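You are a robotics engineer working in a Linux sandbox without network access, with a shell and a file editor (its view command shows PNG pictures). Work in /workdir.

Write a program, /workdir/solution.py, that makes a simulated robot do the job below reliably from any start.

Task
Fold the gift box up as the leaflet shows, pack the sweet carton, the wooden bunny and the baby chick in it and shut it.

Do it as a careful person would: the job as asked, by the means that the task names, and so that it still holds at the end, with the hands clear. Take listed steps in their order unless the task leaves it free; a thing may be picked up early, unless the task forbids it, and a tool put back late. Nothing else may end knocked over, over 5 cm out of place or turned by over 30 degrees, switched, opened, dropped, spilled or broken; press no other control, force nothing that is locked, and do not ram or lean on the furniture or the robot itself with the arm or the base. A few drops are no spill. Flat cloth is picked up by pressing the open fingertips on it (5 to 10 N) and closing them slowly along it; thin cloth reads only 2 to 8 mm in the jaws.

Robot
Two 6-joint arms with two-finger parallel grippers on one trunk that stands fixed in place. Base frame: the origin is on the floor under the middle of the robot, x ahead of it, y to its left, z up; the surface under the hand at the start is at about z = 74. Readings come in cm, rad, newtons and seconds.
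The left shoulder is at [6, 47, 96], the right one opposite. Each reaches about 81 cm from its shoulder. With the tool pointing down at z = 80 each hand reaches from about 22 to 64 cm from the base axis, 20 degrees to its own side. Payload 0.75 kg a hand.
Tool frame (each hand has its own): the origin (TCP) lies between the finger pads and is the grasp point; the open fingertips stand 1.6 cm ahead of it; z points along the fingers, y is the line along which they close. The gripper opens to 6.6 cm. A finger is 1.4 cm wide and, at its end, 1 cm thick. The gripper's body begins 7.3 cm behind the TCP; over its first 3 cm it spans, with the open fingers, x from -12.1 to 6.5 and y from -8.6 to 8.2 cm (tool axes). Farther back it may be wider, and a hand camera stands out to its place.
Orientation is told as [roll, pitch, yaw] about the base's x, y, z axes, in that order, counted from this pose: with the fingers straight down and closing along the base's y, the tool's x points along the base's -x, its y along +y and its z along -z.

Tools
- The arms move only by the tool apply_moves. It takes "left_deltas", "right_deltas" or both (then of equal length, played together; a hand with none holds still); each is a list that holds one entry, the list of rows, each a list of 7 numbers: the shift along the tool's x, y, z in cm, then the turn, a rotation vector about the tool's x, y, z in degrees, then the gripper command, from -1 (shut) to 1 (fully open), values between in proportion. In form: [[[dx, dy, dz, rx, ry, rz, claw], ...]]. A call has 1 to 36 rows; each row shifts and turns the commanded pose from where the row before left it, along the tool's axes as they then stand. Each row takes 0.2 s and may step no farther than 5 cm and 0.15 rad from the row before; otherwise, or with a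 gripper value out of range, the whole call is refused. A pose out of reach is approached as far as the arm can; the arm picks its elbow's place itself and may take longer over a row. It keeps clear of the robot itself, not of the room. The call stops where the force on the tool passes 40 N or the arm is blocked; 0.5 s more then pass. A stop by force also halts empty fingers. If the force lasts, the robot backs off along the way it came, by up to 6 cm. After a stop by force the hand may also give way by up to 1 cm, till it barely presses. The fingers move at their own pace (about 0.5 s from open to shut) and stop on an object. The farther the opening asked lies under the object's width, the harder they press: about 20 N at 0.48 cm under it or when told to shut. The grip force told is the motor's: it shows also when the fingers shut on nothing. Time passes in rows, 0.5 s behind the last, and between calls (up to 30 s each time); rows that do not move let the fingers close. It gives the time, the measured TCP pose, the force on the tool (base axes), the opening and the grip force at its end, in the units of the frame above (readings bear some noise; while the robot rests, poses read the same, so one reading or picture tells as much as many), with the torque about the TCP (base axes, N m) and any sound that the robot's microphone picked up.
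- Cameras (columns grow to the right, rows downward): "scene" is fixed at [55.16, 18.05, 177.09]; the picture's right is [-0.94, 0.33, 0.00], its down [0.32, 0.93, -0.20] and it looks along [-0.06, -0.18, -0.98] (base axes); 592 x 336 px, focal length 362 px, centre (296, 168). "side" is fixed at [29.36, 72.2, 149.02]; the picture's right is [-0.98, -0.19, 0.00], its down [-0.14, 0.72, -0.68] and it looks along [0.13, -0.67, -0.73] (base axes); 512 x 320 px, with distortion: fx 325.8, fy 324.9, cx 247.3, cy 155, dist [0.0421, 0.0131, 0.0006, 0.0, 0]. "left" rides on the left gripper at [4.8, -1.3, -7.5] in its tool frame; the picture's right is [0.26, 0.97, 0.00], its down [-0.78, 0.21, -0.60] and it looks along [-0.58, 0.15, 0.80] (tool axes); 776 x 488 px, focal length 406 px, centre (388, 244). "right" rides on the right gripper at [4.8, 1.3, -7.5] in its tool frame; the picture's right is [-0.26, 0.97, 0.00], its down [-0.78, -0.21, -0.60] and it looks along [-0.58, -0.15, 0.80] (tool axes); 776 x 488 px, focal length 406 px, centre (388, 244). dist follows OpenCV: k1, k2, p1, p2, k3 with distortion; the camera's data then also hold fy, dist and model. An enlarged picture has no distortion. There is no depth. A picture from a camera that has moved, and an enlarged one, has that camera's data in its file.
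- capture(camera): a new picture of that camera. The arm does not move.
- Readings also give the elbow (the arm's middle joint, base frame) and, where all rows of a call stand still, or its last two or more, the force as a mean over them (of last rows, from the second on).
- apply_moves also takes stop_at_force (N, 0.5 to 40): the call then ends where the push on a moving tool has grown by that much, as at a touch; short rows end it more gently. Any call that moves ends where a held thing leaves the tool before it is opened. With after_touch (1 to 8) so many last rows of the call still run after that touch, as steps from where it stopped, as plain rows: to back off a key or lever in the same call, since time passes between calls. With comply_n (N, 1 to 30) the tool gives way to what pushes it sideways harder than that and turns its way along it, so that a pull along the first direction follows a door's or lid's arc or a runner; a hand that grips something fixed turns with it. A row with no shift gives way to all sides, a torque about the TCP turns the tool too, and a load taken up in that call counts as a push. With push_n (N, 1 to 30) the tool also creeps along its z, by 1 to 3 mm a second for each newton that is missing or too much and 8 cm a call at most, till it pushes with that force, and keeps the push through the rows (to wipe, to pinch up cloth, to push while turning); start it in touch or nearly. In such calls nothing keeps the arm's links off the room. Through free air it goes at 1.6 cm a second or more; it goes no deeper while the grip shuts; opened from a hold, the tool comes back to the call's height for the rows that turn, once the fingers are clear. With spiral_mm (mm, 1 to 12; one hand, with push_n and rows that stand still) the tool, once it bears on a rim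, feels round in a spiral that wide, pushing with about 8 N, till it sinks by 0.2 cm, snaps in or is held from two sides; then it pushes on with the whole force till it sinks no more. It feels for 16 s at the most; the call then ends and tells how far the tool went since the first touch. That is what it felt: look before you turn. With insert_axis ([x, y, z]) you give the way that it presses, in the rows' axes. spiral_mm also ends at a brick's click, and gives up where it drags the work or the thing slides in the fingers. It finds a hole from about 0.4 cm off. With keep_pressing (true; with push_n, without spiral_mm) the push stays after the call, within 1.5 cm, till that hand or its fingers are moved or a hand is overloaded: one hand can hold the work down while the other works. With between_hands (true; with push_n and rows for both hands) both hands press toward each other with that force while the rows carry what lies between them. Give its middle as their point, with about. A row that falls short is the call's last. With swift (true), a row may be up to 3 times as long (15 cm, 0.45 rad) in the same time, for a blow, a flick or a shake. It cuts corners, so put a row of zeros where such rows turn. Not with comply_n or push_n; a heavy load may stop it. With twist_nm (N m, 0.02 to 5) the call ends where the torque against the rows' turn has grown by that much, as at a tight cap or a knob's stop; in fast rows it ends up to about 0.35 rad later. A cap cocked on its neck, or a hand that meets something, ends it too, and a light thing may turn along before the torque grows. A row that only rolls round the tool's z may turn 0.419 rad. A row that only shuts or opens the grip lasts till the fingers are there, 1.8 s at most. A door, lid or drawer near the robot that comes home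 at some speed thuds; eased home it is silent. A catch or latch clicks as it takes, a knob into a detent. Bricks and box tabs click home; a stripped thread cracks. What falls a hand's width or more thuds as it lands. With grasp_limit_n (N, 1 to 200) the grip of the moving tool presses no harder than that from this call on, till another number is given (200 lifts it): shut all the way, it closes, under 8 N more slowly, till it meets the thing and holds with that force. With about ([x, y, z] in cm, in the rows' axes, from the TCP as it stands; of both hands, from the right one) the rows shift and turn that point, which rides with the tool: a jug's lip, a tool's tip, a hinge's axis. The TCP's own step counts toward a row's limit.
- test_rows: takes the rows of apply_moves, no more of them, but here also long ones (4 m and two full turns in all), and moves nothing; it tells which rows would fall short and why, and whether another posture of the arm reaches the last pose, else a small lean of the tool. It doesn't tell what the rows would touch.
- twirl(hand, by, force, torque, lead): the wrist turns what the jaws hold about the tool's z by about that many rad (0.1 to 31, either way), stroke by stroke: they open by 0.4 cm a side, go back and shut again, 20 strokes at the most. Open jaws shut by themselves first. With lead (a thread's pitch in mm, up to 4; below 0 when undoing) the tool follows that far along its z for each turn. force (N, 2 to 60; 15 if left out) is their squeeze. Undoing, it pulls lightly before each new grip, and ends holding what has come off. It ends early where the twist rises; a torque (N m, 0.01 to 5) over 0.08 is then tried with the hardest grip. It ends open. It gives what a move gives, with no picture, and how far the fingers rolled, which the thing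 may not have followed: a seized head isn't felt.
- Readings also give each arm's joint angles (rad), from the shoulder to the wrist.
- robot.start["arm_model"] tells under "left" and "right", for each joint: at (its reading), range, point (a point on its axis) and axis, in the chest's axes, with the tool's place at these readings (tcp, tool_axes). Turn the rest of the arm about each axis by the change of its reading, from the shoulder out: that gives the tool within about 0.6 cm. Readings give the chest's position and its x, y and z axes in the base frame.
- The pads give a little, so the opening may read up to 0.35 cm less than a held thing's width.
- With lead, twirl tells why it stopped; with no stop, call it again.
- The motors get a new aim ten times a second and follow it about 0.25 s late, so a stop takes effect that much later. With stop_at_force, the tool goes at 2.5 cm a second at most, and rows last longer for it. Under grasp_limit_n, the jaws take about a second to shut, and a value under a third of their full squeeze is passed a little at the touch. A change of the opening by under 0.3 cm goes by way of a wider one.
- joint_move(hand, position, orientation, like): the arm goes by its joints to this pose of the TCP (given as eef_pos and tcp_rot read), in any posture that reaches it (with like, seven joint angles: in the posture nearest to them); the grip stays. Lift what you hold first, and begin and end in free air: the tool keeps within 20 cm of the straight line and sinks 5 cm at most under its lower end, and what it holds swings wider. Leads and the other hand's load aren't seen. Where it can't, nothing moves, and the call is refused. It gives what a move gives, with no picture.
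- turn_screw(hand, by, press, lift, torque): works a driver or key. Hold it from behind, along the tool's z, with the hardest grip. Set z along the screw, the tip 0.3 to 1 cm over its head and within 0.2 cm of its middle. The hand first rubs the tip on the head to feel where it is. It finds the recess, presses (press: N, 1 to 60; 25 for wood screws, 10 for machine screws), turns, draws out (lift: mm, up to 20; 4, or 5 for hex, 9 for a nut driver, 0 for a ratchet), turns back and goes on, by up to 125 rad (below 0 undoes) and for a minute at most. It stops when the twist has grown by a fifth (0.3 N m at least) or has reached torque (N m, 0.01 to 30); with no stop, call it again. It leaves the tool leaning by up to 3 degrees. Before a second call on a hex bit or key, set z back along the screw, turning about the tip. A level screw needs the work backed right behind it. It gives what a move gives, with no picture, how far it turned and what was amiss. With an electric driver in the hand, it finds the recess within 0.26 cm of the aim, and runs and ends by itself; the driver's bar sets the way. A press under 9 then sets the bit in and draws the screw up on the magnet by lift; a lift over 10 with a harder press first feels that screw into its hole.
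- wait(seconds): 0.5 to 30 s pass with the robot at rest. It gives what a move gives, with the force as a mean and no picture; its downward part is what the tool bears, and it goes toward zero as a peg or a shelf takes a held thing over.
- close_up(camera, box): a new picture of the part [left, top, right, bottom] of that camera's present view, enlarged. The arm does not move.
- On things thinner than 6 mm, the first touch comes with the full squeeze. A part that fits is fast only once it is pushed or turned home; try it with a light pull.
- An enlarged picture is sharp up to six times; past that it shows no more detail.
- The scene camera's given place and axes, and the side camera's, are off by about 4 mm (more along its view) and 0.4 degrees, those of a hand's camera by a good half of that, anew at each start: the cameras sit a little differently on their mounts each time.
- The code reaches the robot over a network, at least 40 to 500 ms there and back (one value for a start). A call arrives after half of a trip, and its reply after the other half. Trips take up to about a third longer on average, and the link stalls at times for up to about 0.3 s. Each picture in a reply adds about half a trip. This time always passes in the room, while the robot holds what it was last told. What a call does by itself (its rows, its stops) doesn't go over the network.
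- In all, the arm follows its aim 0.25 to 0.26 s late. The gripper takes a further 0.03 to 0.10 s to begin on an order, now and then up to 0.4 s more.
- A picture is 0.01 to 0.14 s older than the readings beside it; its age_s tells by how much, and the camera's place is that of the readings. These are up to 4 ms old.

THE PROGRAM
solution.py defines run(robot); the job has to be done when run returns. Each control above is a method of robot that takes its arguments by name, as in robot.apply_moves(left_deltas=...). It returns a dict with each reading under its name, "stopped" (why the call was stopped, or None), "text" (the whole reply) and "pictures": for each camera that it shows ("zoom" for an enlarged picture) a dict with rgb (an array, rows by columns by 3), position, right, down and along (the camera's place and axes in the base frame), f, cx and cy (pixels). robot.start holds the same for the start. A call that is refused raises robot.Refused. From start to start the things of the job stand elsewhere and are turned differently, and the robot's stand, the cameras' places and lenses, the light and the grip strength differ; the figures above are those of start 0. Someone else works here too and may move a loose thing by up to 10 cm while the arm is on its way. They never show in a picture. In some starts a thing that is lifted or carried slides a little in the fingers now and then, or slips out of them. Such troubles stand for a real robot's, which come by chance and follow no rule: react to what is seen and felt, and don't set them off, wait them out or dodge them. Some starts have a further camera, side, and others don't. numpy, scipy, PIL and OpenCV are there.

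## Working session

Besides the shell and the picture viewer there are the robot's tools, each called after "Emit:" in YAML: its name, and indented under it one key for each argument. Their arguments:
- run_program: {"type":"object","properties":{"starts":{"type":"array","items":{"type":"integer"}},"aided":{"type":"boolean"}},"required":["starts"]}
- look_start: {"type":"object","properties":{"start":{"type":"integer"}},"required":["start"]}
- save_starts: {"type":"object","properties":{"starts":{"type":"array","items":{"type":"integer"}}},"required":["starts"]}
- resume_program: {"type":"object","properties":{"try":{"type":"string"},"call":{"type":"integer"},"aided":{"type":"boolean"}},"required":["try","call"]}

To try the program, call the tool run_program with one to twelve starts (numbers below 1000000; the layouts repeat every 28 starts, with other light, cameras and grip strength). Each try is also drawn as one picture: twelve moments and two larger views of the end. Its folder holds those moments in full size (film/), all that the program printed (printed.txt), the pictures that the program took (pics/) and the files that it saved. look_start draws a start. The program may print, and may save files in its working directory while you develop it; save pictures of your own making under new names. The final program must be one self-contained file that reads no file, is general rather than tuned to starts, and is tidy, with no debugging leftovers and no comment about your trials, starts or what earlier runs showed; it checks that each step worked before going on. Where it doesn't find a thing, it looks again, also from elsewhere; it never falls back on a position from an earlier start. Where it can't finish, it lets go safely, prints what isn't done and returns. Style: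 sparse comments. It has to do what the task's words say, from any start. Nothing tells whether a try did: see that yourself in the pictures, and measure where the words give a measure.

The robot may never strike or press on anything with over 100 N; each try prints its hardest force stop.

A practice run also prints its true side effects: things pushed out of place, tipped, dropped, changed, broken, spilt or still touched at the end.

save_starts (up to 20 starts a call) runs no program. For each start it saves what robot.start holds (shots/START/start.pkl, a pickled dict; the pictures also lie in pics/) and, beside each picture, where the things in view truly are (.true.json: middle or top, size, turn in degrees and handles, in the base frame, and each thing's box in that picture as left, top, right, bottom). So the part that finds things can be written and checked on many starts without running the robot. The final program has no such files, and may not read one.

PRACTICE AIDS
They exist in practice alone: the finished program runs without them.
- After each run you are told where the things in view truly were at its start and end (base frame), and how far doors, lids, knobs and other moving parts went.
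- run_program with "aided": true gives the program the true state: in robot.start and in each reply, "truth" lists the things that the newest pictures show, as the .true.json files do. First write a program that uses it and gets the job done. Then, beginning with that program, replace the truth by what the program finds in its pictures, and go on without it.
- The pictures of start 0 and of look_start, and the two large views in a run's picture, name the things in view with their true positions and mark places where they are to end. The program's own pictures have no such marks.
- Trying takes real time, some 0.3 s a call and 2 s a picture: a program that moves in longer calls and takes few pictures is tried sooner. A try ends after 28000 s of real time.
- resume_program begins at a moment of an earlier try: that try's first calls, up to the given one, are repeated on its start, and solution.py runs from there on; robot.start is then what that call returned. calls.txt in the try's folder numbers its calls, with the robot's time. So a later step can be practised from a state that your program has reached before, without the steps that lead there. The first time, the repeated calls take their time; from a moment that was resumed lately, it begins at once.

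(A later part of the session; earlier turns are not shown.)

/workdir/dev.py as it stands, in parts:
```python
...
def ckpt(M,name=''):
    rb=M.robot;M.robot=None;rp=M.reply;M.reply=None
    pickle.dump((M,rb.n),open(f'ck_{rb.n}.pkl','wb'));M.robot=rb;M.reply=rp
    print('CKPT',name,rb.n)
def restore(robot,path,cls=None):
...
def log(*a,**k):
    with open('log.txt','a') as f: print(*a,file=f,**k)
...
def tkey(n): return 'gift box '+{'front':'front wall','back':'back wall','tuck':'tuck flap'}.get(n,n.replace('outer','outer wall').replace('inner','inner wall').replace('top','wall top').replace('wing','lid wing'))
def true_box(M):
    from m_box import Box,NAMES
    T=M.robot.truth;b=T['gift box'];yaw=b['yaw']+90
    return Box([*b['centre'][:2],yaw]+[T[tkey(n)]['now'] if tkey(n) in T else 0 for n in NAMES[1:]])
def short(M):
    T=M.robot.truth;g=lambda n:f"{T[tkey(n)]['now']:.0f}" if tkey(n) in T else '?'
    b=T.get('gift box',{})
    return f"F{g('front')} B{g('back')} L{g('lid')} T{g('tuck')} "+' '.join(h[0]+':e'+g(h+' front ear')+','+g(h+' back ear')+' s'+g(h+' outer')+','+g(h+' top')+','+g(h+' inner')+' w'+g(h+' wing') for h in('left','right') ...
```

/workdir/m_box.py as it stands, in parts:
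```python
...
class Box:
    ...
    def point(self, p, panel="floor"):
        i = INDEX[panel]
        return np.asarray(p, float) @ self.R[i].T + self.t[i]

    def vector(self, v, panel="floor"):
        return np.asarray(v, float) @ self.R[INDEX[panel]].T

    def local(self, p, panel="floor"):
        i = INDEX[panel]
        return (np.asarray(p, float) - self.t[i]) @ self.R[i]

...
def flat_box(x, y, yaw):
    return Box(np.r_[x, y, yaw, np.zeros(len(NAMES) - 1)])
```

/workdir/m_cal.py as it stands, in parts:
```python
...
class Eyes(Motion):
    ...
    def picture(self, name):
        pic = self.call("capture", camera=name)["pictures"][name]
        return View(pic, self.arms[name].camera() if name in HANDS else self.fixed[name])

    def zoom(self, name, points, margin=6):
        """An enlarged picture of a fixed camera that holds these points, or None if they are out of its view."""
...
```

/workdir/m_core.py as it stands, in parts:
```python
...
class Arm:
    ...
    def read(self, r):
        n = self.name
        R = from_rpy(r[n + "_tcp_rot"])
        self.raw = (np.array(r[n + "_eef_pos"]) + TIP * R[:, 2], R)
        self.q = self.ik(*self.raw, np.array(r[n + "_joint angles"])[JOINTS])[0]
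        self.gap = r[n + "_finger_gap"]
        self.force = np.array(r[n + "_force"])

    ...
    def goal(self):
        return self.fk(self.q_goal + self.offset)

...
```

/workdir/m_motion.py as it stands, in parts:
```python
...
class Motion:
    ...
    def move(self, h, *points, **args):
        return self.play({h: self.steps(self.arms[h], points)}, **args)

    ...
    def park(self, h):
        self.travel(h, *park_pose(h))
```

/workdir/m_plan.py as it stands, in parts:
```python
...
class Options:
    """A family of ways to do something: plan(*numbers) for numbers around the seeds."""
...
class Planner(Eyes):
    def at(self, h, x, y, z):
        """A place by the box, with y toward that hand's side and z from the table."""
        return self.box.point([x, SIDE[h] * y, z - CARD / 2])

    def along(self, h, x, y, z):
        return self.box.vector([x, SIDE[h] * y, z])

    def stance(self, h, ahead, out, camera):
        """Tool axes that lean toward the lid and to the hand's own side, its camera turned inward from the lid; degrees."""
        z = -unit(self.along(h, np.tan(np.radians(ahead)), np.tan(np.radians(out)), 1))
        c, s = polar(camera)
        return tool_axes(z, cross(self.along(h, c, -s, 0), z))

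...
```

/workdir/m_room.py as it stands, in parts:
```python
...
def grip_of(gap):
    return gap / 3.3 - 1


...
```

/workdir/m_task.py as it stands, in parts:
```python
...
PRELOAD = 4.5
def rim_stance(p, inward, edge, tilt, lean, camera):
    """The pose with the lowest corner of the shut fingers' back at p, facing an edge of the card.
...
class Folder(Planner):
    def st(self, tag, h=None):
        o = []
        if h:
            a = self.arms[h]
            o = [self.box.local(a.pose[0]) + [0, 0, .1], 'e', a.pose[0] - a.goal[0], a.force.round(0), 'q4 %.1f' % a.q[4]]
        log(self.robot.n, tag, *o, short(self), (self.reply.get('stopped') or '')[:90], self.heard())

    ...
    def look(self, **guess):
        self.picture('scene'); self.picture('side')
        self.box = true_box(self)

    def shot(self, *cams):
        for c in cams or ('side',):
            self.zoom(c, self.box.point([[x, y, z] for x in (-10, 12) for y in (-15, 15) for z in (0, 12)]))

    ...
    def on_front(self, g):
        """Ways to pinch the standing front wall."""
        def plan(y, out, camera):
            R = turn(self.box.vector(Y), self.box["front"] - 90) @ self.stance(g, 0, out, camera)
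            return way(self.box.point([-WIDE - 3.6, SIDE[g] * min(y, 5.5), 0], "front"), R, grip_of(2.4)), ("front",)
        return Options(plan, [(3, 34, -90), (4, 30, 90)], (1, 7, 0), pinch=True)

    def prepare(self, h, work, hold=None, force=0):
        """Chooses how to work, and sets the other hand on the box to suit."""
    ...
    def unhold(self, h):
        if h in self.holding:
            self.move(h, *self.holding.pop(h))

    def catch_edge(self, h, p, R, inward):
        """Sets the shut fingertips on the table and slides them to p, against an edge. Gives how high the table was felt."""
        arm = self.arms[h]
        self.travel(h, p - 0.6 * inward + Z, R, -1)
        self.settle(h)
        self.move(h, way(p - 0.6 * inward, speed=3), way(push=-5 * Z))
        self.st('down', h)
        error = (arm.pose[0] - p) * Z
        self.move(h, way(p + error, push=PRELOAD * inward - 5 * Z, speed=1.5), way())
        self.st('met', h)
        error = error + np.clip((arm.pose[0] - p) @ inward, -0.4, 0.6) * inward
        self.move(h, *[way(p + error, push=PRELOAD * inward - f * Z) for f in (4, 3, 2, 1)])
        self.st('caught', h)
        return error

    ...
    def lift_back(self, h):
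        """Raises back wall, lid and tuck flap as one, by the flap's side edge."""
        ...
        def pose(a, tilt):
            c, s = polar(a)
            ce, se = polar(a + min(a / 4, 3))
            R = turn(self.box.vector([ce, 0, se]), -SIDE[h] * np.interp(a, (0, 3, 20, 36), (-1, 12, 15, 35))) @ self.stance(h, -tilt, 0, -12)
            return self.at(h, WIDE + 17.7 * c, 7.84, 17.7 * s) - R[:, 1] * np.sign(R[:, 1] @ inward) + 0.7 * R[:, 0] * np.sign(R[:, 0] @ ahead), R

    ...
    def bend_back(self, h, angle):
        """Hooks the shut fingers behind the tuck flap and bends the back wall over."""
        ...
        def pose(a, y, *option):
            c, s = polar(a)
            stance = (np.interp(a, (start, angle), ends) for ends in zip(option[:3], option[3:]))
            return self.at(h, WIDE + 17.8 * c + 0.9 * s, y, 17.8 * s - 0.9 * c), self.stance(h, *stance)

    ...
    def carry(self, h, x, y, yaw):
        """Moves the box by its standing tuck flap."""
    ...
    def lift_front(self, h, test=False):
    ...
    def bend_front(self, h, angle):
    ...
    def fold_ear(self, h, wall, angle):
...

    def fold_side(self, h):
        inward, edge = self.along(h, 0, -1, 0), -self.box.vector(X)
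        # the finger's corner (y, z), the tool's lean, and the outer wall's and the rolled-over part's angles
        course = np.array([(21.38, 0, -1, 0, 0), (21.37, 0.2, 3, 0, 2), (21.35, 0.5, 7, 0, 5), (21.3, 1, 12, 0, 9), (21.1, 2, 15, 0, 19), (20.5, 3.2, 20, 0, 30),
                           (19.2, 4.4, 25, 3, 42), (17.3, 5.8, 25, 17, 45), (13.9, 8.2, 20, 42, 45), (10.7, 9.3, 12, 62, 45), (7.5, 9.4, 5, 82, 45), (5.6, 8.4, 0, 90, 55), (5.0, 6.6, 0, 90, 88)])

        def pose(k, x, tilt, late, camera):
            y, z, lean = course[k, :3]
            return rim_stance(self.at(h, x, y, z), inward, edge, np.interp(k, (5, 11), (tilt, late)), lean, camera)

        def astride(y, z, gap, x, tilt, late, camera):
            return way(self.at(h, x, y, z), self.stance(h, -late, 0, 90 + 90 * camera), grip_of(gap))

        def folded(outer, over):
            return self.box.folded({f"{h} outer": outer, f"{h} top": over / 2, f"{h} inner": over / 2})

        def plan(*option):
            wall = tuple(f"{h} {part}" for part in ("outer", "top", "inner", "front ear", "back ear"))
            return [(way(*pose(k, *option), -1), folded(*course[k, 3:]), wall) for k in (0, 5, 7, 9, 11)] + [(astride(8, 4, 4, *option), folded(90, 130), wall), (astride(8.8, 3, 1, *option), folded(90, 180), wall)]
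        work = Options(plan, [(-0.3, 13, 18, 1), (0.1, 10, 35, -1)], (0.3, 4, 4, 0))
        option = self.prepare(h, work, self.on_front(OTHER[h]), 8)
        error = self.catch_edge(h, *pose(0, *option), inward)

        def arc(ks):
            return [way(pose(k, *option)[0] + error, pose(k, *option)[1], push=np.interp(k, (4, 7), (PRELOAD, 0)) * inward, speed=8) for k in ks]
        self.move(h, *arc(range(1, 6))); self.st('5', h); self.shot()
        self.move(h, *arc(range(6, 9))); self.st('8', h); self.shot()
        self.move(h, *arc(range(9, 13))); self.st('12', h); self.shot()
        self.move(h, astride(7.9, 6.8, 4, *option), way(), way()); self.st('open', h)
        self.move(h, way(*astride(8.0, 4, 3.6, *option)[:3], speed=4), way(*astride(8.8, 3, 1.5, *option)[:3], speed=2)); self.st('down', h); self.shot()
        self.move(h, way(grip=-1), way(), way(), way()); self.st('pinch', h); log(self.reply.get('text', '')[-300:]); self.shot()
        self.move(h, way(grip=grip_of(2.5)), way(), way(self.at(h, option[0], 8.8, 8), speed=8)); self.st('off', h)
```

```bash
cd /workdir && python - <<'E'
import re
s=open('m_task.py').read()
old=s[s.index("        self.move(h, way(p + error, push=PRELOAD * inward - 5 * Z, speed=1.5), way())"):s.index("        self.st('caught', h)")]
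new='''        self.move(h, way(p + error, push=PRELOAD * inward - 5 * Z, speed=1.5), *[way(push=PRELOAD * inward - f * Z) for f in (4, 3, 2)])
        self.st('met', h)
        error = error + np.clip((arm.pose[0] - p) @ inward, 0, 0.5) * inward
        self.move(h, way(p + error, push=PRELOAD * inward - 1.5 * Z))
'''
s=s.replace(old,new)
open('m_task.py','w').write(s)
E
cat > solution.py <<'E'
import sys; sys.path.insert(0,'/workdir')
from m_task import *
@wrap
def run(robot,H):
    M=H['M']=restore(robot,'036_start5/ck_83.pkl',Folder)
    M.look()
    assert M.box['back']>70 and M.box.state[0]>39
    for i in range(3):
        M.lift_front('left',True);M.look()
    for i in range(3):
        M.lift_front('left');M.look(front=50)
        if M.box['front']>30: break
    M.unhold('right');ckpt(M)
    assert M.box['front']>30
    M.bend_back('left',150);M.look(back=86)
    M.bend_front('left',147);M.look(front=88);M.unhold('right');ckpt(M)
    assert M.box['front']>70
    M.fold_ear('left','back',148);M.look(left_back_ear=88)
    M.fold_ear('left','front',152);M.look(left_front_ear=90);M.unhold('right');M.park('right');ckpt(M)
    M.fold_ear('right','back',148);M.look(right_back_ear=88)
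    M.fold_ear('right','front',152);M.look(right_front_ear=90)
    M.unhold('left');M.park('left');M.park('right');M.look();ckpt(M);M.shot('side','scene')
    M.fold_side('right');M.look();M.unhold('left');M.park('left');M.park('right');M.look();M.shot('side','scene')
E
```

```text
(no output)
```

Emit:
resume_program:
  try: "036_start5"
  call: 83
  aided: true

```text
start 5: the program ran to its end; ended at 181 s after 2 calls; force stops 0; side effects: none; picture: runs/037_start5/film.png
truly, at the start (base frame, cm): gift box middle [34.9, 8.1, 74.1], turned -87.0 degrees; sweet carton middle [54.2, -16.2, 75.5], turned -12.0 degrees; gift box inside top [35.3, 8.1, 74.2], turned -87.0 degrees; wooden bunny middle [52.9, -24.3, 75.3], turned -102.0 degrees; baby chick middle [50.8, -32.0, 76.1], turned -12.0 degrees; gift box right inner wall middle [35.8, -10.4, 74.1], turned to 0.0 degrees (shut 90.0, open 0.0); gift box right wall top middle [35.6, -7.2, 74.1], turned to 0.0 degrees (shut 90.0, open 0.0); gift box right outer wall middle [35.5, -4.0, 74.1], turned to -0.0 degrees (shut 90.0, open 0.0); gift tray middle [52.5, -24.0, 74.5], turned -12.0 degrees; gift box right back ear middle [43.6, -2.7, 74.1], turned to 0.0 degrees (shut 90.0, open 0.0); gift box right front ear middle [27.2, -3.5, 74.1], turned to -0.0 degrees (shut 90.0, open 0.0); gift box front wall middle [26.6, 7.7, 74.1], turned to 0.0 degrees (shut 90.0, open 0.0); gift box right lid wing middle [52.1, -1.6, 74.1], turned to 0.0 degrees (shut 90.0, open 0.0); gift box left front ear middle [26.2, 18.9, 74.1], turned to -0.0 degrees (shut 90.0, open 0.0); gift box left outer wall middle [34.3, 20.2, 74.1], turned to -0.0 degrees (shut 90.0, open 0.0); gift box back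 wall middle [43.2, 8.5, 74.1], turned to -0.0 degrees (shut 90.0, open 0.0)
truly, at the end (base frame, cm): gift box middle [34.8, 8.1, 74.1], turned -89.0 degrees; sweet carton middle [54.2, -16.2, 75.5], turned -12.0 degrees; gift box inside top [35.2, 8.1, 74.2], turned -89.0 degrees; wooden bunny middle [52.9, -24.3, 75.3], turned -102.0 degrees; baby chick middle [50.8, -32.0, 76.1], turned -12.0 degrees; gift box left lid wing middle [51.3, 19.0, 74.1], turned to 0.0 degrees (shut 90.0, open 0.0); gift box left back ear middle [42.7, 19.5, 74.1], turned to 0.1 degrees (shut 90.0, open 0.0); gift box lid middle [51.4, 8.5, 74.1], turned to -0.3 degrees (shut 90.0, open 0.0); gift box left wall top middle [34.5, 23.4, 74.1], turned to -0.0 degrees (shut 90.0, open 0.0); gift box left outer wall middle [34.5, 20.2, 74.1], turned to 0.1 degrees (shut 90.0, open 0.0); gift box back wall middle [43.2, 8.3, 74.1], turned to 0.2 degrees (shut 90.0, open 0.0); gift box left inner wall middle [34.4, 26.6, 74.1], turned to -0.0 degrees (shut 90.0, open 0.0); gift box tuck flap middle [59.3, 8.7, 74.1], turned to -0.0 degrees (shut 90.0, open 0.0); gift box left front ear middle [26.4, 19.0, 74.1], turned to 0.1 degrees (shut 90.0, open 0.0); gift box right lid wing middle [51.8, -2.0, 74.1], turned to 0.0 degrees (shut 90.0, open 0.0); blue t-shirt middle [36.0, -68.8, 76.3]
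truly, parts that move: gift box right inner wall turns from 90 (shut) to 0 (open) degrees: 0 at the start, 0 to 0.3 on the way, 0.3 at the end; gift box right wall top turns from 90 (shut) to 0 (open) degrees: 0 at the start, -0.3 to 0 on the way, -0.3 at the end; gift box right outer wall turns from 90 (shut) to 0 (open) degrees: -0 at the start, -0.1 to 0.2 on the way, 0 at the end; gift box right back ear turns from 90 (shut) to 0 (open) degrees: 0 at the start, 0 to 0 on the way, 0 at the end; gift box right front ear turns from 90 (shut) to 0 (open) degrees: -0 at the start, -0 to 0.1 on the way, 0 at the end; gift box front wall turns from 90 (shut) to 0 (open) degrees: 0 at the start, 0 to 0.3 on the way, 0.3 at the end; gift box right lid wing turns from 90 (shut) to 0 (open) degrees: 0 at the start, 0 to 0 on the way, 0 at the end; gift box left front ear turns from 90 (shut) to 0 (open) degrees: -0 at the start, -0 to 0.1 on the way, 0.1 at the end
Traceback (most recent call last):
  File "/workdir/dev.py", line 44, in run
    try: f(robot,H)
         ~^^^^^^^^^
  File "solution.py", line 7, in run
    assert M.box['back']>70 and M.box.state[0]>39
           ^^^^^^^^^^^^^^^^^^^^^^^^^^^^^^^^^^^^^^
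AssertionError

CKPT end 85
```

```bash
cd /workdir && cat > solution.py <<'E'
import sys; sys.path.insert(0,'/workdir')
from m_task import *
@wrap
def run(robot,H):
    M=H['M']=restore(robot,'007_start5/ck_28.pkl',Folder)
    M.look()
    for _ in range(3):
        M.box=flat_box(*M.box.state[:3])
        M.lift_back('left');M.look(back=15)
        if M.box['back']>9: break
    M.bend_back('left',88);M.look(back=45);M.unhold('right');ckpt(M)
    assert M.box['back']>35
    M.bend_back('left',138);M.look(back=80);M.unhold('right');M.park('right');M.carry('left',40.5,10,0);M.look();ckpt(M)
    for i in range(3):
        M.lift_front('left',True);M.look()
    for i in range(3):
        M.lift_front('left');M.look(front=50)
        if M.box['front']>30: break
    M.unhold('right');ckpt(M)
    assert M.box['front']>30
    M.bend_back('left',150);M.look(back=86)
    M.bend_front('left',147);M.look(front=88);M.unhold('right');ckpt(M)
    assert M.box['front']>70
    M.fold_ear('left','back',148);M.look(left_back_ear=88)
    M.fold_ear('left','front',152);M.look(left_front_ear=90);M.unhold('right');M.park('right');ckpt(M)
    M.fold_ear('right','back',148);M.look(right_back_ear=88)
    M.fold_ear('right','front',152);M.look(right_front_ear=90)
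    M.unhold('left');M.park('left');M.park('right');M.look();ckpt(M);M.shot('side','scene')
    M.fold_side('right');M.look();M.unhold('left');M.park('left');M.park('right');M.look();M.shot('side','scene')
E
```

```text
(no output)
```

Emit:
resume_program:
  try: "007_start5"
  call: 28
  aided: true

```text
start 5: the program ran to its end; ended at 478 s after 183 calls; force stops 0; side effects: none; picture: runs/038_start5/film.png
truly, at the start (base frame, cm): gift box middle [34.9, 8.1, 74.1], turned -87.0 degrees; sweet carton middle [54.2, -16.2, 75.5], turned -12.0 degrees; gift box inside top [35.3, 8.1, 74.2], turned -87.0 degrees; wooden bunny middle [52.9, -24.3, 75.3], turned -102.0 degrees; baby chick middle [50.8, -32.0, 76.1], turned -12.0 degrees; gift box right inner wall middle [35.8, -10.4, 74.1], turned to 0.0 degrees (shut 90.0, open 0.0); gift box right wall top middle [35.6, -7.2, 74.1], turned to 0.0 degrees (shut 90.0, open 0.0); gift box right outer wall middle [35.5, -4.0, 74.1], turned to -0.0 degrees (shut 90.0, open 0.0); gift tray middle [52.5, -24.0, 74.5], turned -12.0 degrees; gift box right back ear middle [43.6, -2.7, 74.1], turned to 0.0 degrees (shut 90.0, open 0.0); gift box right front ear middle [27.2, -3.5, 74.1], turned to -0.0 degrees (shut 90.0, open 0.0); gift box front wall middle [26.6, 7.7, 74.1], turned to 0.0 degrees (shut 90.0, open 0.0); gift box right lid wing middle [52.1, -1.6, 74.1], turned to 0.0 degrees (shut 90.0, open 0.0); gift box left front ear middle [26.2, 18.9, 74.1], turned to -0.0 degrees (shut 90.0, open 0.0); gift box left outer wall middle [34.3, 20.2, 74.1], turned to -0.0 degrees (shut 90.0, open 0.0); gift box back wall middle [43.2, 8.5, 74.1], turned to -0.0 degrees (shut 90.0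, open 0.0)
truly, at the end (base frame, cm): gift box middle [42.0, 9.4, 74.1], turned -96.0 degrees; sweet carton middle [54.1, -16.3, 75.5], turned -11.0 degrees; gift box inside top [42.4, 9.4, 74.2], turned -96.0 degrees; wooden bunny middle [52.9, -24.3, 75.3], turned -102.0 degrees; baby chick middle [50.8, -32.0, 76.1], turned -12.0 degrees; blue t-shirt middle [36.0, -68.8, 76.3]; gift box left inner wall middle [44.0, 27.8, 74.1], turned to -0.1 degrees (shut 90.0, open 0.0); gift box left wall top middle [43.7, 24.6, 74.1], turned to 0.0 degrees (shut 90.0, open 0.0); gift box left front ear middle [39.6, 18.7, 77.2], turned to 87.4 degrees (shut 90.0, open 0.0); gift box left lid wing middle [51.4, 19.0, 85.1], turned to -0.0 degrees (shut 90.0, open 0.0); gift box left outer wall middle [43.3, 21.4, 74.1], turned to 0.3 degrees (shut 90.0, open 0.0); checked napkin middle [56.5, -65.1, 75.5]; gift box left back ear middle [47.0, 18.0, 77.5], turned to 84.7 degrees (shut 90.0, open 0.0); gift tray middle [52.5, -24.0, 74.5], turned -12.0 degrees
truly, parts that move: gift box right inner wall turns from 90 (shut) to 0 (open) degrees: 0 at the start, 0 to 31.1 on the way, 31.1 at the end; gift box right wall top turns from 90 (shut) to 0 (open) degrees: 0 at the start, -1.1 to 13.4 on the way, -1.1 at the end; gift box right outer wall turns from 90 (shut) to 0 (open) degrees: -0 at the start, -0.1 to 0.5 on the way, 0.1 at the end; gift box right back ear turns from 90 (shut) to 0 (open) degrees: 0 at the start, -6.4 to 157.5 on the way, 93.5 at the end; gift box right front ear turns from 90 (shut) to 0 (open) degrees: -0 at the start, -3.3 to 153 on the way, 89.9 at the end; gift box front wall turns from 90 (shut) to 0 (open) degrees: 0 at the start, 0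 to 140.6 on the way, 81.8 at the end; gift box right lid wing turns from 90 (shut) to 0 (open) degrees: 0 at the start, 0 to 0 on the way, -0 at the end; gift box left front ear turns from 90 (shut) to 0 (open) degrees: -0 at the start, -3.3 to 147.7 on the way, 87.4 at the end
CKPT  54
CKPT  71
CKPT  123
CKPT  140
CKPT  159
CKPT  182
CKPT end 211
```

```bash
cd /workdir && ./lg 175 | sed -e 's/ w-\?[01] / /g' -e 's/s-\?[01],-\?[01],-\?[01]//g' -e 's/, 74.1\]/]/' | grep -v -e ' down ' -e ' hold ' | cut -c1-150
```

```text
/workdir/runs/038_start5
   chose left [ 17.5   0.9   0.6 -33.   19.2  48.6] room 1.1 score -0.1
40 met [23.26  8.35  0.36] e [-0.2  -0.62  0.02] [-1.  3. -0.] q4 0.9 F0 B0 L0 T0 l:e0,0  r:e0,0 s0,-0,? w? [34.9, 8.1] 2 t0  
41 caught [23.28  8.33  0.33] e [-0.21 -0.14 -0.01] [-7.  9.  3.] q4 0.9 F0 B0 L-0 T-0 l:e0,0  r:e0,0 s0,-0,? w? [34.9, 8.1] 2 t0  
42 44 [18.71  7.9  12.1 ] e [-0.25 -0.25 -0.11] [ 5.  1. -3.] q4 0.7 F0 B37 L11 T-0 l:e0,0  r:e0,0 s0,-0,? w? [34.9, 8.0] 2 t0  
43 held [18.61  7.88 12.23] e [-0.34 -0.27  0.02] [ 4.  2. -3.] q4 0.7 F0 B37 L11 T-0 l:e0,0  r:e0,0 s0,-0,? w? [34.9, 8.0] 2 t0  
44 off [21.55 11.99  7.98] e [-0.12  0.17 -0.07] [ 5. -2. -2.] q4 0.6 F0 B12 L11 T0 l:e0,0  r:e0,0 s0,-0,? w? [34.9, 8.0] 1 t0  
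   chose left [-8.  47.1 83.8  5.1 46.4 93.8] room 0.9 score -0.1
48 over [ 5.39  5.65 17.73] e [ 0.37  0.65 -0.09] [ 5. -0. -3.] q4 0.9 F0 B89 L7 T-2 l:e0,0  r:e0,0 s0,-0,? [34.9, 8.0] 0 t0  
49 held [ 5.25  5.6  17.87] e [0.24 0.61 0.05] [ 2.  1. -2.] q4 0.9 F0 B89 L7 T-1 l:e0,0  r:e0,0 s0,-0,? [34.9, 8.0] 0 t0  
51 off [19.91 11.21 10.25] e [ 0.12  0.21 -0.2 ] [ 5. -2. -2.] q4 1.0 F0 B44 L1 T1 l:e0,0  r:e0,0 s0,-0,? [34.9, 8.0] 0 t0  
   chose left [ 0.  40.   0.   0.  25.   0.   0.  18.5  0.  35.  90. ] room 1.8 score 0.0
58 over [-8.36  5.1  11.51] e [0.16 0.1  0.32] [ 1. -1.  3.] q4 0.5 F0 B43 L7 T1 l:e0,0  r:e1,-0  [34.8, 8.0] 0 t0  
59 held [-8.49  5.13 11.3 ] e [0.03 0.13 0.11] [-1.  1.  1.] q4 0.5 F0 B43 L7 T1 l:e0,0  r:e1,-1  [34.8, 8.0] 0 t0  
61 off [12.69 11.18 16.4 ] e [0.06 0.18 0.13] [ 4. -1. -1.] q4 1.0 F0 B79 L1 T1 l:e0,-1  r:e1,-1  [34.8, 8.0] 0 t0  
   chose left [55.  5.] room 2.7 score 0.0
67 pinched [ 8.52  4.88 17.34] e [ 0.03 -0.12  0.04] [-1.  0. -0.] q4 1.0 F0 B79 L1 T1 l:e0,-1  r:e1,-1  [34.7, 8.1] 0 t0  
68 carried [14.1   7.07 20.2 ] e [-0.1   0.07 -0.09] [-4.  1.  0.] q4 1.2 F0 B72 L0 T-0 l:e0,-1  r:e1,-1  [40.9, 10.4, 75.9] -1 t9  
69 off [14.81 12.84 21.14] e [ 0.    0.11 -0.12] [ 0.  0. -1.] q4 1.3 F0 B78 L0 T0 l:e0,-1  r:e1,-1  [41.0, 10.2] 0 t0  
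   chose left [  3.5  11.3  11.   -1.    1.8   3.5 -19.2  33.1 183. ] room 0.8 score -0.2
80 met [-12.1    3.27   0.15] e [0.35 0.25 0.  ] [-6.  2.  3.] q4 0.5 F0 B78 L0 T0 l:e0,-1  r:e1,-1  [41.0, 10.2] 0 t0  
81 caught [-12.09   3.28   0.14] e [ 0.    0.26 -0.01] [-8.  4.  1.] q4 0.5 F0 B78 L0 T0 l:e0,-1  r:e1,-1  [41.0, 10.2] 0 t0  
82 42 [-8.74  3.31  3.68] e [1.11 0.29 0.52] [-0.  0. -2.] q4 0.4 F8 B77 L0 T0 l:e0,-1  r:e1,-1  [41.2, 10.2] -1 t0  
   chose left [ 3.5 11.  11.  -1. ] room 1.0 score -0.0
91 met [-12.     3.31   0.1 ] e [ 0.46  0.27 -0.02] [-6.  2.  6.] q4 0.5 F5 B77 L0 T0 l:e0,-1  r:e1,-1  [41.3, 10.2] -2 t0  
92 caught [-12.     3.31   0.1 ] e [ 0.01  0.28 -0.02] [-8.  6.  8.] q4 0.5 F5 B77 L0 T0 l:e0,-1  r:e1,-1  [41.3, 10.2] -2 t0  
93 42 [-9.58  3.    3.53] e [ 0.17 -0.04  0.38] [-5.  2.  2.] q4 0.4 F51 B77 L0 T0 l:e0,-1  r:e1,-1  [41.3, 10.2] -2 t0  
   chose left [ 3.5 11.  11.  -1. ] room 1.2 score 0.0
101 met [-12.72   3.09   0.13] e [-0.26  0.07  0.01] [-5.  1.  2.] q4 0.5 F9 B77 L0 T0 l:e0,-1  r:e1,-1  [41.3, 10.2] -2 t0  
102 caught [-12.02   3.28   0.14] e [0.44 0.23 0.02] [-5.  3.  3.] q4 0.5 F8 B77 L0 T0 l:e0,-1  r:e1,-1  [41.3, 10.2] -2 t0  
103 42 [-10.18   3.1    3.33] e [0.03 0.07 0.18] [-6.  2.  2.] q4 0.4 F45 B77 L0 T0 l:e0,-1  r:e1,-1  [41.3, 10.2] -2 t0  
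   chose left [ 3.5 11.  11.  -1. ] room 1.2 score 0.0
114 met [-11.95   3.21   0.14] e [0.51 0.16 0.  ] [-4.  2.  2.] q4 0.5 F8 B77 L0 T0 l:e0,-1  r:e1,-1  [41.4, 10.2] -2 t0  
115 caught [-11.92   3.21   0.13] e [ 0.04  0.18 -0.01] [-8.  6.  7.] q4 0.5 F8 B77 L0 T0 l:e0,-1  r:e1,-1  [41.4, 10.2] -2 t0  
116 42 [-9.4   2.94  3.46] e [ 0.3 -0.1  0.3] [-4.  3. -0.] q4 0.4 F53 B77 L0 T0 l:e0,-1  r:e1,-1  [41.4, 10.2] -3 t0  
117 over [-5.52  2.82  4.55] e [-0.3  -0.2  -0.02] [-3.  3.  3.] q4 0.5 F98 B77 L0 T0 l:e0,-1  r:e1,-1  [41.4, 10.2] -3 t0  
118 held [-5.44  2.79  4.54] e [-0.22 -0.23 -0.03] [-4.  2.  2.] q4 0.5 F99 B77 L0 T0 l:e0,-1  r:e1,-1  [41.4, 10.2] -3 t0  
120 off [-9.42  3.34  7.21] e [ 0.08 -0.16  0.21] [ 2. -2. -2.] q4 0.5 F56 B77 L0 T0 l:e0,-1  r:e1,-1  [41.4, 10.2] -3 t0  
   chose left [ 0.  40.   0.   0.  25.   0.   0.  18.5  0.  35.  90. ] room 1.8 score 0.0
127 over [-10.33   5.     8.46] e [ 0.21 -0.01  0.4 ] [1. 1. 2.] q4 0.6 F56 B76 L18 T1 l:e0,-1  r:e1,-3  [41.5, 9.5] -2 t0  
128 held [-10.49   5.01   8.31] e [0.06 0.01 0.24] [ 0. -1.  1.] q4 0.6 F56 B76 L17 T1 l:e0,-1  r:e1,-6  [41.5, 9.5] -2 t0  
130 off [10.63 11.17 16.93] e [ 0.11  0.17 -0.12] [ 5. -3. -1.] q4 1.2 F56 B76 L6 T1 l:e0,-1  r:e1,-1  [41.5, 9.5] -2 t0  
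   chose left [  2.3 -26.7   9.3  86.7] room 0.9 score -0.1
134 over [-1.82  2.06  3.06] e [-0.33 -0.24  0.09] [-4.  3.  4.] q4 0.4 F140 B76 L6 T1 l:e-1,-1  r:e-1,-1  [41.8, 9.4] -4 t0  
135 held [-1.67  2.06  3.03] e [-0.18 -0.24  0.05] [-3.  2.  2.] q4 0.4 F141 B76 L6 T1 l:e-3,-1  r:e-3,-1  [41.9, 9.4] -4 t0  
137 off [-8.42  2.19  4.09] e [-0.02 -0.12  0.11] [ 0. -0.  1.] q4 0.4 F83 B76 L6 T1 l:e-1,-1  r:e-1,-1  [41.9, 9.4] -4 t0  
   chose left [  8.6  52.4  87.  -21.   59.4  69.6   4.   27.6  90. ] room 0.9 score -0.2
145 over [3.3  6.08 3.8 ] e [0.03 0.02 0.14] [-2.  2.  2.] q4 0.9 F82 B78 L6 T1 l:e-1,142  r:e-1,-1  [42.0, 9.5] -4 t0  
146 held [3.4  6.02 3.77] e [ 0.12 -0.04  0.12] [0. 0. 2.] q4 0.9 F82 B78 L6 T1 l:e-1,144  r:e-1,-1  [42.0, 9.5] -5 t0  
148 off [ 3.03 11.35  3.67] e [-0.   -0.02 -0.04] [-4.  1.  2.] q4 1.0 F82 B74 L6 T1 l:e-1,85  r:e-1,-1  [42.0, 9.5] -5 t0  
   chose left [-15.   8. 135.  -7.   9. 185.] room 0.9 score -0.1
152 over [-2.78  6.13  3.34] e [ 0.09  0.14 -0.06] [-2.  3.  0.] q4 0.6 F82 B74 L6 T1 l:e148,85  r:e-1,-1  [42.0, 9.5] -5 t0  
153 held [-2.7   6.01  3.36] e [ 0.16  0.02 -0.04] [-2.  2.  1.] q4 0.6 F82 B74 L6 T1 l:e148,85  r:e-1,-1  [42.0, 9.5] -5 t0  
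155 off [-2.67 11.5   3.46] e [ 0.07 -0.13  0.05] [ 3. -2. -2.] q4 0.4 F82 B74 L6 T1 l:e88,85  r:e-1,-1  [42.0, 9.5] -5 t0  
   chose right [  5.7  51.7  76.1 -22.3  59.   69.4   3.1  31.7 -90. ] room 0.7 score -0.3
165 over [ 3.57 -6.31  3.53] e [ 0.12 -0.29 -0.19] [-2. -3.  3.] q4 0.5 F82 B74 L6 T1 l:e88,85  r:e-1,157  [41.7, 9.3] -6 t0  
166 held [ 3.62 -6.19  3.52] e [ 0.17 -0.18 -0.21] [-2. -3.  2.] q4 0.5 F82 B73 L6 T1 l:e88,85  r:e-1,158  [41.7, 9.3] -6 t0  
168 off [  2.93 -11.53   3.39] e [-0.27 -0.09 -0.4 ] [-2. -1.  0.] q4 0.7 F82 B72 L6 T1 l:e88,85  r:e-1,94  [41.7, 9.3] -6 t0  
   chose right [-15.   8. 135.  -7.   9. 185.] room 0.9 score -0.1
172 over [-2.77 -6.15  3.14] e [ 0.07 -0.18 -0.27] [-4. -6.  0.] q4 1.1 F82 B72 L6 T1 l:e88,85  r:e152,94  [41.8, 9.3] -6 t0  
173 held [-2.81 -6.06  3.15] e [ 0.04 -0.09 -0.26] [-2. -5. -0.] q4 1.1 F82 B72 L6 T1 l:e88,85  r:e153,94  [41.8, 9.3] -6 t0  
175 off [ -2.67 -11.8    2.82] e [ 0.07 -0.19 -0.61] [ 3.  4. -3.] q4 0.8 F82 B72 L6 T1 l:e88,85  r:e91,94  [41.8, 9.3] -6 t0  
   chose right [ -0.1   8.6  33.4  -1.    3.   34.  -90. ] room 0.9 score -0.2
189 met [  0.46 -22.87   0.2 ] e [ 0.01 -0.37 -0.01] [-4. -9.  6.] q4 0.8 F82 B72 L6 T1 l:e88,85  r:e91,94  [41.7, 9.1] -7 t0  
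190 caught [  0.46 -22.85   0.2 ] e [ 0.01 -0.35 -0.01] [-3. -9.  7.] q4 0.8 F82 B72 L6 T1 l:e88,85  r:e91,94  [41.7, 9.1] -7 t0  
191 5 [  0.58 -21.87   2.73] e [ 0.13 -0.31 -0.26] [ 1. -4.  2.] q4 0.4 F82 B72 L6 T1 l:e87,85  r:e91,94 s-0,13,16 [41.8, 9.2] -7 t0  
193 8 [  0.27 -15.12   7.92] e [-0.13 -0.09 -0.17] [-2. -3.  1.] q4 0.5 F82 B72 L6 T1 l:e87,85  r:e91,94 s0,-1,31 [41.9, 9.2] -6 t0  
195 12 [ 0.38 -6.13  6.68] e [ 0.03 -0.   -0.29] [-2. -7.  1.] q4 1.1 F82 B72 L6 T1 l:e87,85  r:e91,94 s0,-1,31 [41.9, 9.2] -6 t0  
197 open [-0.12 -7.81  5.89] e [-0.06  0.1  -0.91] [ 3.  6. -2.] q4 1.1 F82 B72 L6 T1 l:e87,85  r:e91,94 s0,-1,31 [41.9, 9.2] -6 t0  
200 pinch [ 0.1  -8.94  2.65] e [ 0.15 -0.16 -0.35] [0. 1. 1.] q4 1.0 F82 B72 L6 T1 l:e87,85  r:e90,94 s0,-1,31 [42.0, 9.4] -6 t0  
nger_force: 33.3
right_joint angles: [1.115, 0.937, 0.0, 1.127, -0.639, 0.991, 1.635]
right_elbow: [18.3, -22.16, 108.94]
right joints allow a turn about the tool's z of: [1.396, -4.712]
chest position: [-0.01, 0.0, 95.97]
chest axes: [[1.0, 0.0, 0.0002], [0.0, 1.0, 0.0001], [-0.0002, -0.0001, 1.0]]
202 off [ 0.11 -9.14  6.84] e [ 0.13 -0.36 -1.16] [ 1.  1. -3.] q4 1.1 F82 B72 L6 T1 l:e87,85  r:e90,94 s0,-1,31 [42.0, 9.4] -6 t0  
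12:15:46
```

```bash
cd /workdir && ls runs/038_start5/pics | grep zoom | grep png | tail -12; python - <<'E'
import glob,cv2,numpy as np
f=sorted(glob.glob('runs/038_start5/pics/*zoom*.png'))
sel=[x for x in f if int(x.split('/')[-1].split('_')[0])>=183][:6]
print(sel)
im=[cv2.resize(cv2.imread(x),(600,375)) for x in sel]
while len(im)<6: im.append(im[-1]*0)
cv2.imwrite('v/a.png',np.vstack([np.hstack(im[:3]),np.hstack(im[3:6])]))
E
```

```text
187_zoom.png
201_zoom.png
208_zoom.png
218_zoom.png
219_zoom.png
227_zoom.png
229_zoom.png
231_zoom.png
235_zoom.png
237_zoom.png
246_zoom.png
247_zoom.png
['runs/038_start5/pics/187_zoom.png', 'runs/038_start5/pics/201_zoom.png', 'runs/038_start5/pics/208_zoom.png', 'runs/038_start5/pics/218_zoom.png', 'runs/038_start5/pics/219_zoom.png', 'runs/038_start5/pics/227_zoom.png']
```

View /workdir/v/a.png

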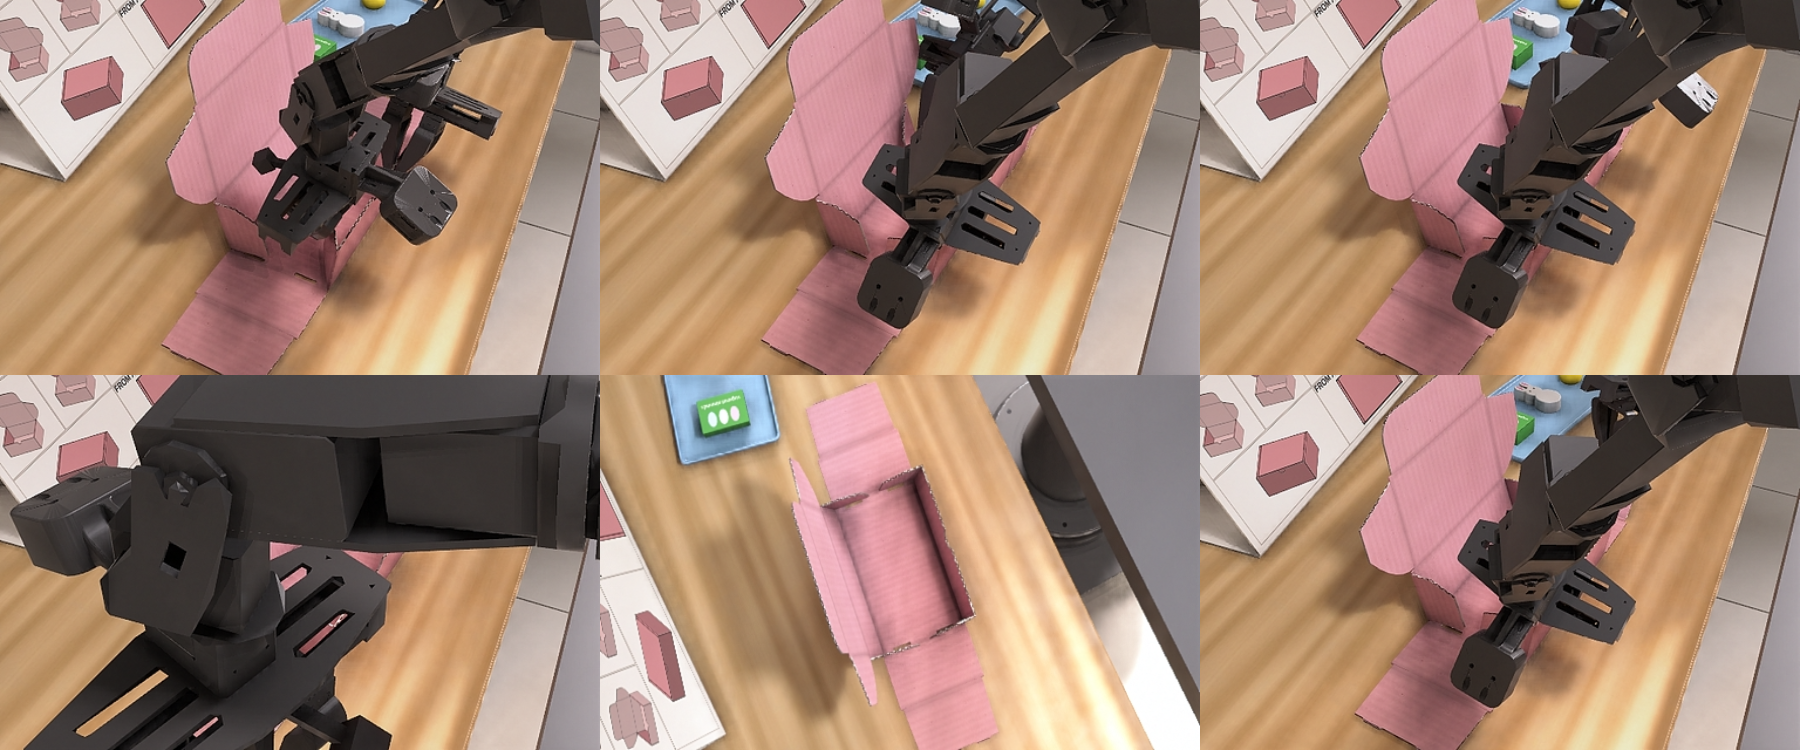

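```bash
cd /workdir
python - <<'E'
s=open('m_task.py').read()
i=s.index("    def fold_side(self, h):")
s=s[:i]+'''    def fold_side(self, h):
        inward, edge = self.along(h, 0, -1, 0), -self.box.vector(X)
        # the finger's corner (y, z), the tool's lean, and the outer wall's and the rolled-over part's angles
        course = np.array([(21.38, 0, -1, 0, 0), (21.37, 0.2, 3, 0, 2), (21.35, 0.5, 7, 0, 5), (21.3, 1, 12, 0, 9), (21.1, 2, 18, 0, 19), (20.3, 3.1, 28, 0, 33),
                           (19, 3.1, 32, 0, 47), (17.3, 3.2, 30, 0, 60), (15.3, 5.8, 25, 22, 62), (12.6, 7.7, 18, 44, 62), (9.2, 8.5, 10, 68, 62), (6.0, 8.0, 0, 90, 62), (5.2, 6.6, 0, 90, 88)])

        def pose(k, x, tilt, late, camera):
            y, z, lean = course[k, :3]
            return rim_stance(self.at(h, x, y, z), inward, edge, np.interp(k, (5, 11), (tilt, late)), lean, camera)

        def astride(y, z, gap, x, tilt, late, camera):
            return way(self.at(h, x, y, z), self.stance(h, -late, 0, 90 + 90 * camera), grip_of(gap))

        def folded(outer, over):
            return self.box.folded({f"{h} outer": outer, f"{h} top": over / 2, f"{h} inner": over / 2})

        def plan(*option):
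            wall = tuple(f"{h} {part}" for part in ("outer", "top", "inner", "front ear", "back ear"))
            return [(way(*pose(k, *option), -1), folded(*course[k, 3:]), wall) for k in (0, 5, 7, 9, 11)] + [(astride(8.6, 5.5, 5.5, *option), folded(90, 110), wall), (astride(8.8, 3, 1, *option), folded(90, 180), wall)]
        work = Options(plan, [(-0.3, 13, 18, 1), (0.1, 10, 35, -1)], (0.3, 4, 4, 0))
        option = self.prepare(h, work, self.on_front(OTHER[h]), 8)
        error = self.catch_edge(h, *pose(0, *option), inward)

        def arc(ks):
            return [way(pose(k, *option)[0] + error, pose(k, *option)[1], push=np.interp(k, (5, 7), (PRELOAD, 0)) * inward, speed=8) for k in ks]
        self.move(h, *arc(range(1, 8))); self.picture('scene'); self.st('7', h)
        self.move(h, *arc(range(8, 10))); self.picture('scene'); self.st('9', h); self.picture(h)
        self.move(h, *arc(range(10, 13))); self.picture('scene'); self.st('12', h); self.picture(h)
        self.move(h, astride(8.6, 6.6, 6, *option), way(), way()); self.picture(h); self.st('open', h)
        self.move(h, way(*astride(8.6, 4, 4, *option)[:3], speed=3)); self.picture(h); self.st('down', h)
        self.move(h, way(*astride(8.8, 3, 1.8, *option)[:3], speed=2)); self.picture(h); self.st('down', h)
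        self.move(h, way(grip=-1), way(), way(), way()); self.st('pinch', h); log(self.arms[h].gap); self.picture(h); self.st('pinch', h)
        self.move(h, way(grip=grip_of(2.5)), way(), way(self.at(h, option[0], 8.8, 8), speed=8)); self.picture(h); self.st('off', h)
'''
s=s.replace("""log(self.robot.n, tag, *o, short(self),""","""log(self.robot.n, tag, *o, short(self),""")
open('m_task.py','w').write(s)
s=open('dev.py').read()
i=s.index('def short(M):')
s=s[:i]+'''def short(M):
    """only what changed"""
    T=M.robot.truth;b=T.get('gift box',{});last=M.robot.__dict__.setdefault('last',{});out=[]
    from m_box import NAMES
    for n in NAMES[1:]:
        if tkey(n) in T:
            v=T[tkey(n)]['now']
            if abs(v-last.get(n,0))>1.5: last[n]=v;out.append(''.join(w[0] for w in n.split()).upper()+('' if ' ' in n else n[1])+f'{v:.0f}')
    if b:
        v=np.r_[b['centre'],b['yaw']+90,b['tilt']]
        if np.abs((v-last.get('box',0))/[.25,.25,.25,1.5,1.5]).max()>1: last['box']=v;out.append('box(%.1f %.1f %.1f %.0f t%.0f)'%tuple(v))
    return ' '.join(out)
'''
open('dev.py','w').write(s)
s=open('m_task.py').read()
s=s.replace("""o = [self.box.local(a.pose[0]) + [0, 0, .1], 'e', a.pose[0] - a.goal[0], a.force.round(0), 'q4 %.1f' % a.q[4]]""","""o = ['%.1f %.1f %.2f' % tuple(self.box.local(a.pose[0]) + [0, 0, .1]), 'e %.1f %.1f %.1f' % tuple(a.pose[0] - a.goal[0]), 'f %.0f %.0f %.0f' % tuple(a.force)]""")
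open('m_task.py','w').write(s)
E
cat > solution.py <<'E'
import sys; sys.path.insert(0,'/workdir')
from m_task import *
@wrap
def run(robot,H):
    M=H['M']=restore(robot,'038_start5/ck_182.pkl',Folder)
    M.look();M.st('start')
    assert M.box['front']>70 and M.box['right back ear']>70
    M.fold_side('right');M.look();M.unhold('left');M.park('left');M.park('right');M.look();M.shot('side','scene');M.st('end')
E
```

```text
(no output)
```

Emit:
resume_program:
  try: "038_start5"
  call: 182
  aided: true

```text
start 5: the program ran to its end; ended at 436 s after 2 calls; force stops 0; side effects: none; picture: runs/039_start5/film.png
truly, at the start (base frame, cm): gift box middle [34.9, 8.1, 74.1], turned -87.0 degrees; sweet carton middle [54.2, -16.2, 75.5], turned -12.0 degrees; gift box inside top [35.3, 8.1, 74.2], turned -87.0 degrees; wooden bunny middle [52.9, -24.3, 75.3], turned -102.0 degrees; baby chick middle [50.8, -32.0, 76.1], turned -12.0 degrees; gift box right inner wall middle [35.8, -10.4, 74.1], turned to 0.0 degrees (shut 90.0, open 0.0); gift box right wall top middle [35.6, -7.2, 74.1], turned to 0.0 degrees (shut 90.0, open 0.0); gift box right outer wall middle [35.5, -4.0, 74.1], turned to -0.0 degrees (shut 90.0, open 0.0); gift tray middle [52.5, -24.0, 74.5], turned -12.0 degrees; gift box right back ear middle [43.6, -2.7, 74.1], turned to 0.0 degrees (shut 90.0, open 0.0); gift box right front ear middle [27.2, -3.5, 74.1], turned to -0.0 degrees (shut 90.0, open 0.0); gift box front wall middle [26.6, 7.7, 74.1], turned to 0.0 degrees (shut 90.0, open 0.0); gift box right lid wing middle [52.1, -1.6, 74.1], turned to 0.0 degrees (shut 90.0, open 0.0); gift box left front ear middle [26.2, 18.9, 74.1], turned to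 -0.0 degrees (shut 90.0, open 0.0); gift box left outer wall middle [34.3, 20.2, 74.1], turned to -0.0 degrees (shut 90.0, open 0.0); gift box back wall middle [43.2, 8.5, 74.1], turned to -0.0 degrees (shut 90.0, open 0.0)
truly, at the end (base frame, cm): gift box middle [41.7, 8.9, 74.1], turned -96.0 degrees; sweet carton middle [54.2, -16.2, 75.5], turned -12.0 degrees; gift box inside top [42.1, 8.8, 74.2], turned -96.0 degrees; wooden bunny middle [52.9, -24.3, 75.3], turned -102.0 degrees; baby chick middle [50.8, -32.0, 76.1], turned -12.0 degrees; blue t-shirt middle [36.0, -68.8, 76.3]; gift box left inner wall middle [43.7, 27.3, 74.1], turned to -0.0 degrees (shut 90.0, open 0.0); gift box left wall top middle [43.3, 24.1, 74.1], turned to 0.0 degrees (shut 90.0, open 0.0); gift box left front ear middle [39.3, 18.2, 77.2], turned to 85.9 degrees (shut 90.0, open 0.0); gift box left lid wing middle [50.9, 18.5, 85.1], turned to 0.1 degrees (shut 90.0, open 0.0); gift box left outer wall middle [43.0, 20.9, 74.1], turned to 0.2 degrees (shut 90.0, open 0.0); checked napkin middle [56.5, -65.1, 75.5]; gift tray middle [52.5, -24.0, 74.5], turned -12.0 degrees
truly, parts that move: gift box right inner wall turns from 90 (shut) to 0 (open) degrees: 0 at the start, 0 to 0.9 on the way, 0.7 at the end; gift box right wall top turns from 90 (shut) to 0 (open) degrees: 0 at the start, -0.8 to 0 on the way, -0.8 at the end; gift box right outer wall turns from 90 (shut) to 0 (open) degrees: -0 at the start, -0.1 to 0.5 on the way, 0.1 at the end; gift box right back ear turns from 90 (shut) to 0 (open) degrees: 0 at the start, -6.4 to 157.7 on the way, 93.7 at the end; gift box right front ear turns from 90 (shut) to 0 (open) degrees: -0 at the start, -2.8 to 156.3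 on the way, 92.8 at the end; gift box front wall turns from 90 (shut) to 0 (open) degrees: 0 at the start, 0 to 140 on the way, 82.1 at the end; gift box right lid wing turns from 90 (shut) to 0 (open) degrees: 0 at the start, 0 to 0.1 on the way, 0.1 at the end; gift box left front ear turns from 90 (shut) to 0 (open) degrees: -0 at the start, -2.8 to 145.2 on the way, 85.9 at the end
Traceback (most recent call last):
  File "/workdir/dev.py", line 44, in run
    try: f(robot,H)
         ~^^^^^^^^^
  File "solution.py", line 7, in run
    assert M.box['front']>70 and M.box['right back ear']>70
           ^^^^^^^^^^^^^^^^^^^^^^^^^^^^^^^^^^^^^^^^^^^^^^^^
AssertionError

CKPT end 184
```

```bash
cd /workdir && ./lg 175
```

```text
/workdir/runs/039_start5
184 start LFE86 LBE82 box(41.7 8.9 74.1 -6 t0)  
12:30:45
```

```bash
cd /workdir && python - <<'E'
s=open('dev.py').read()
s=s.replace("if tkey(n) in T else 0 for n in NAMES[1:]])","if tkey(n) in T else M.box[n] for n in NAMES[1:]])")
open('dev.py','w').write(s)
s=open('m_task.py').read()
s=s.replace("""        self.picture('scene'); self.picture('side')
        self.box = true_box(self)""","""        self.picture('scene'); self.picture('side')
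        self.box = true_box(self)
        for y in (-10, 10): self.zoom('scene', self.box.point([[0, y, 3]]))
        self.box = true_box(self)""")
open('m_task.py','w').write(s)
E
```

```text
(no output)
```

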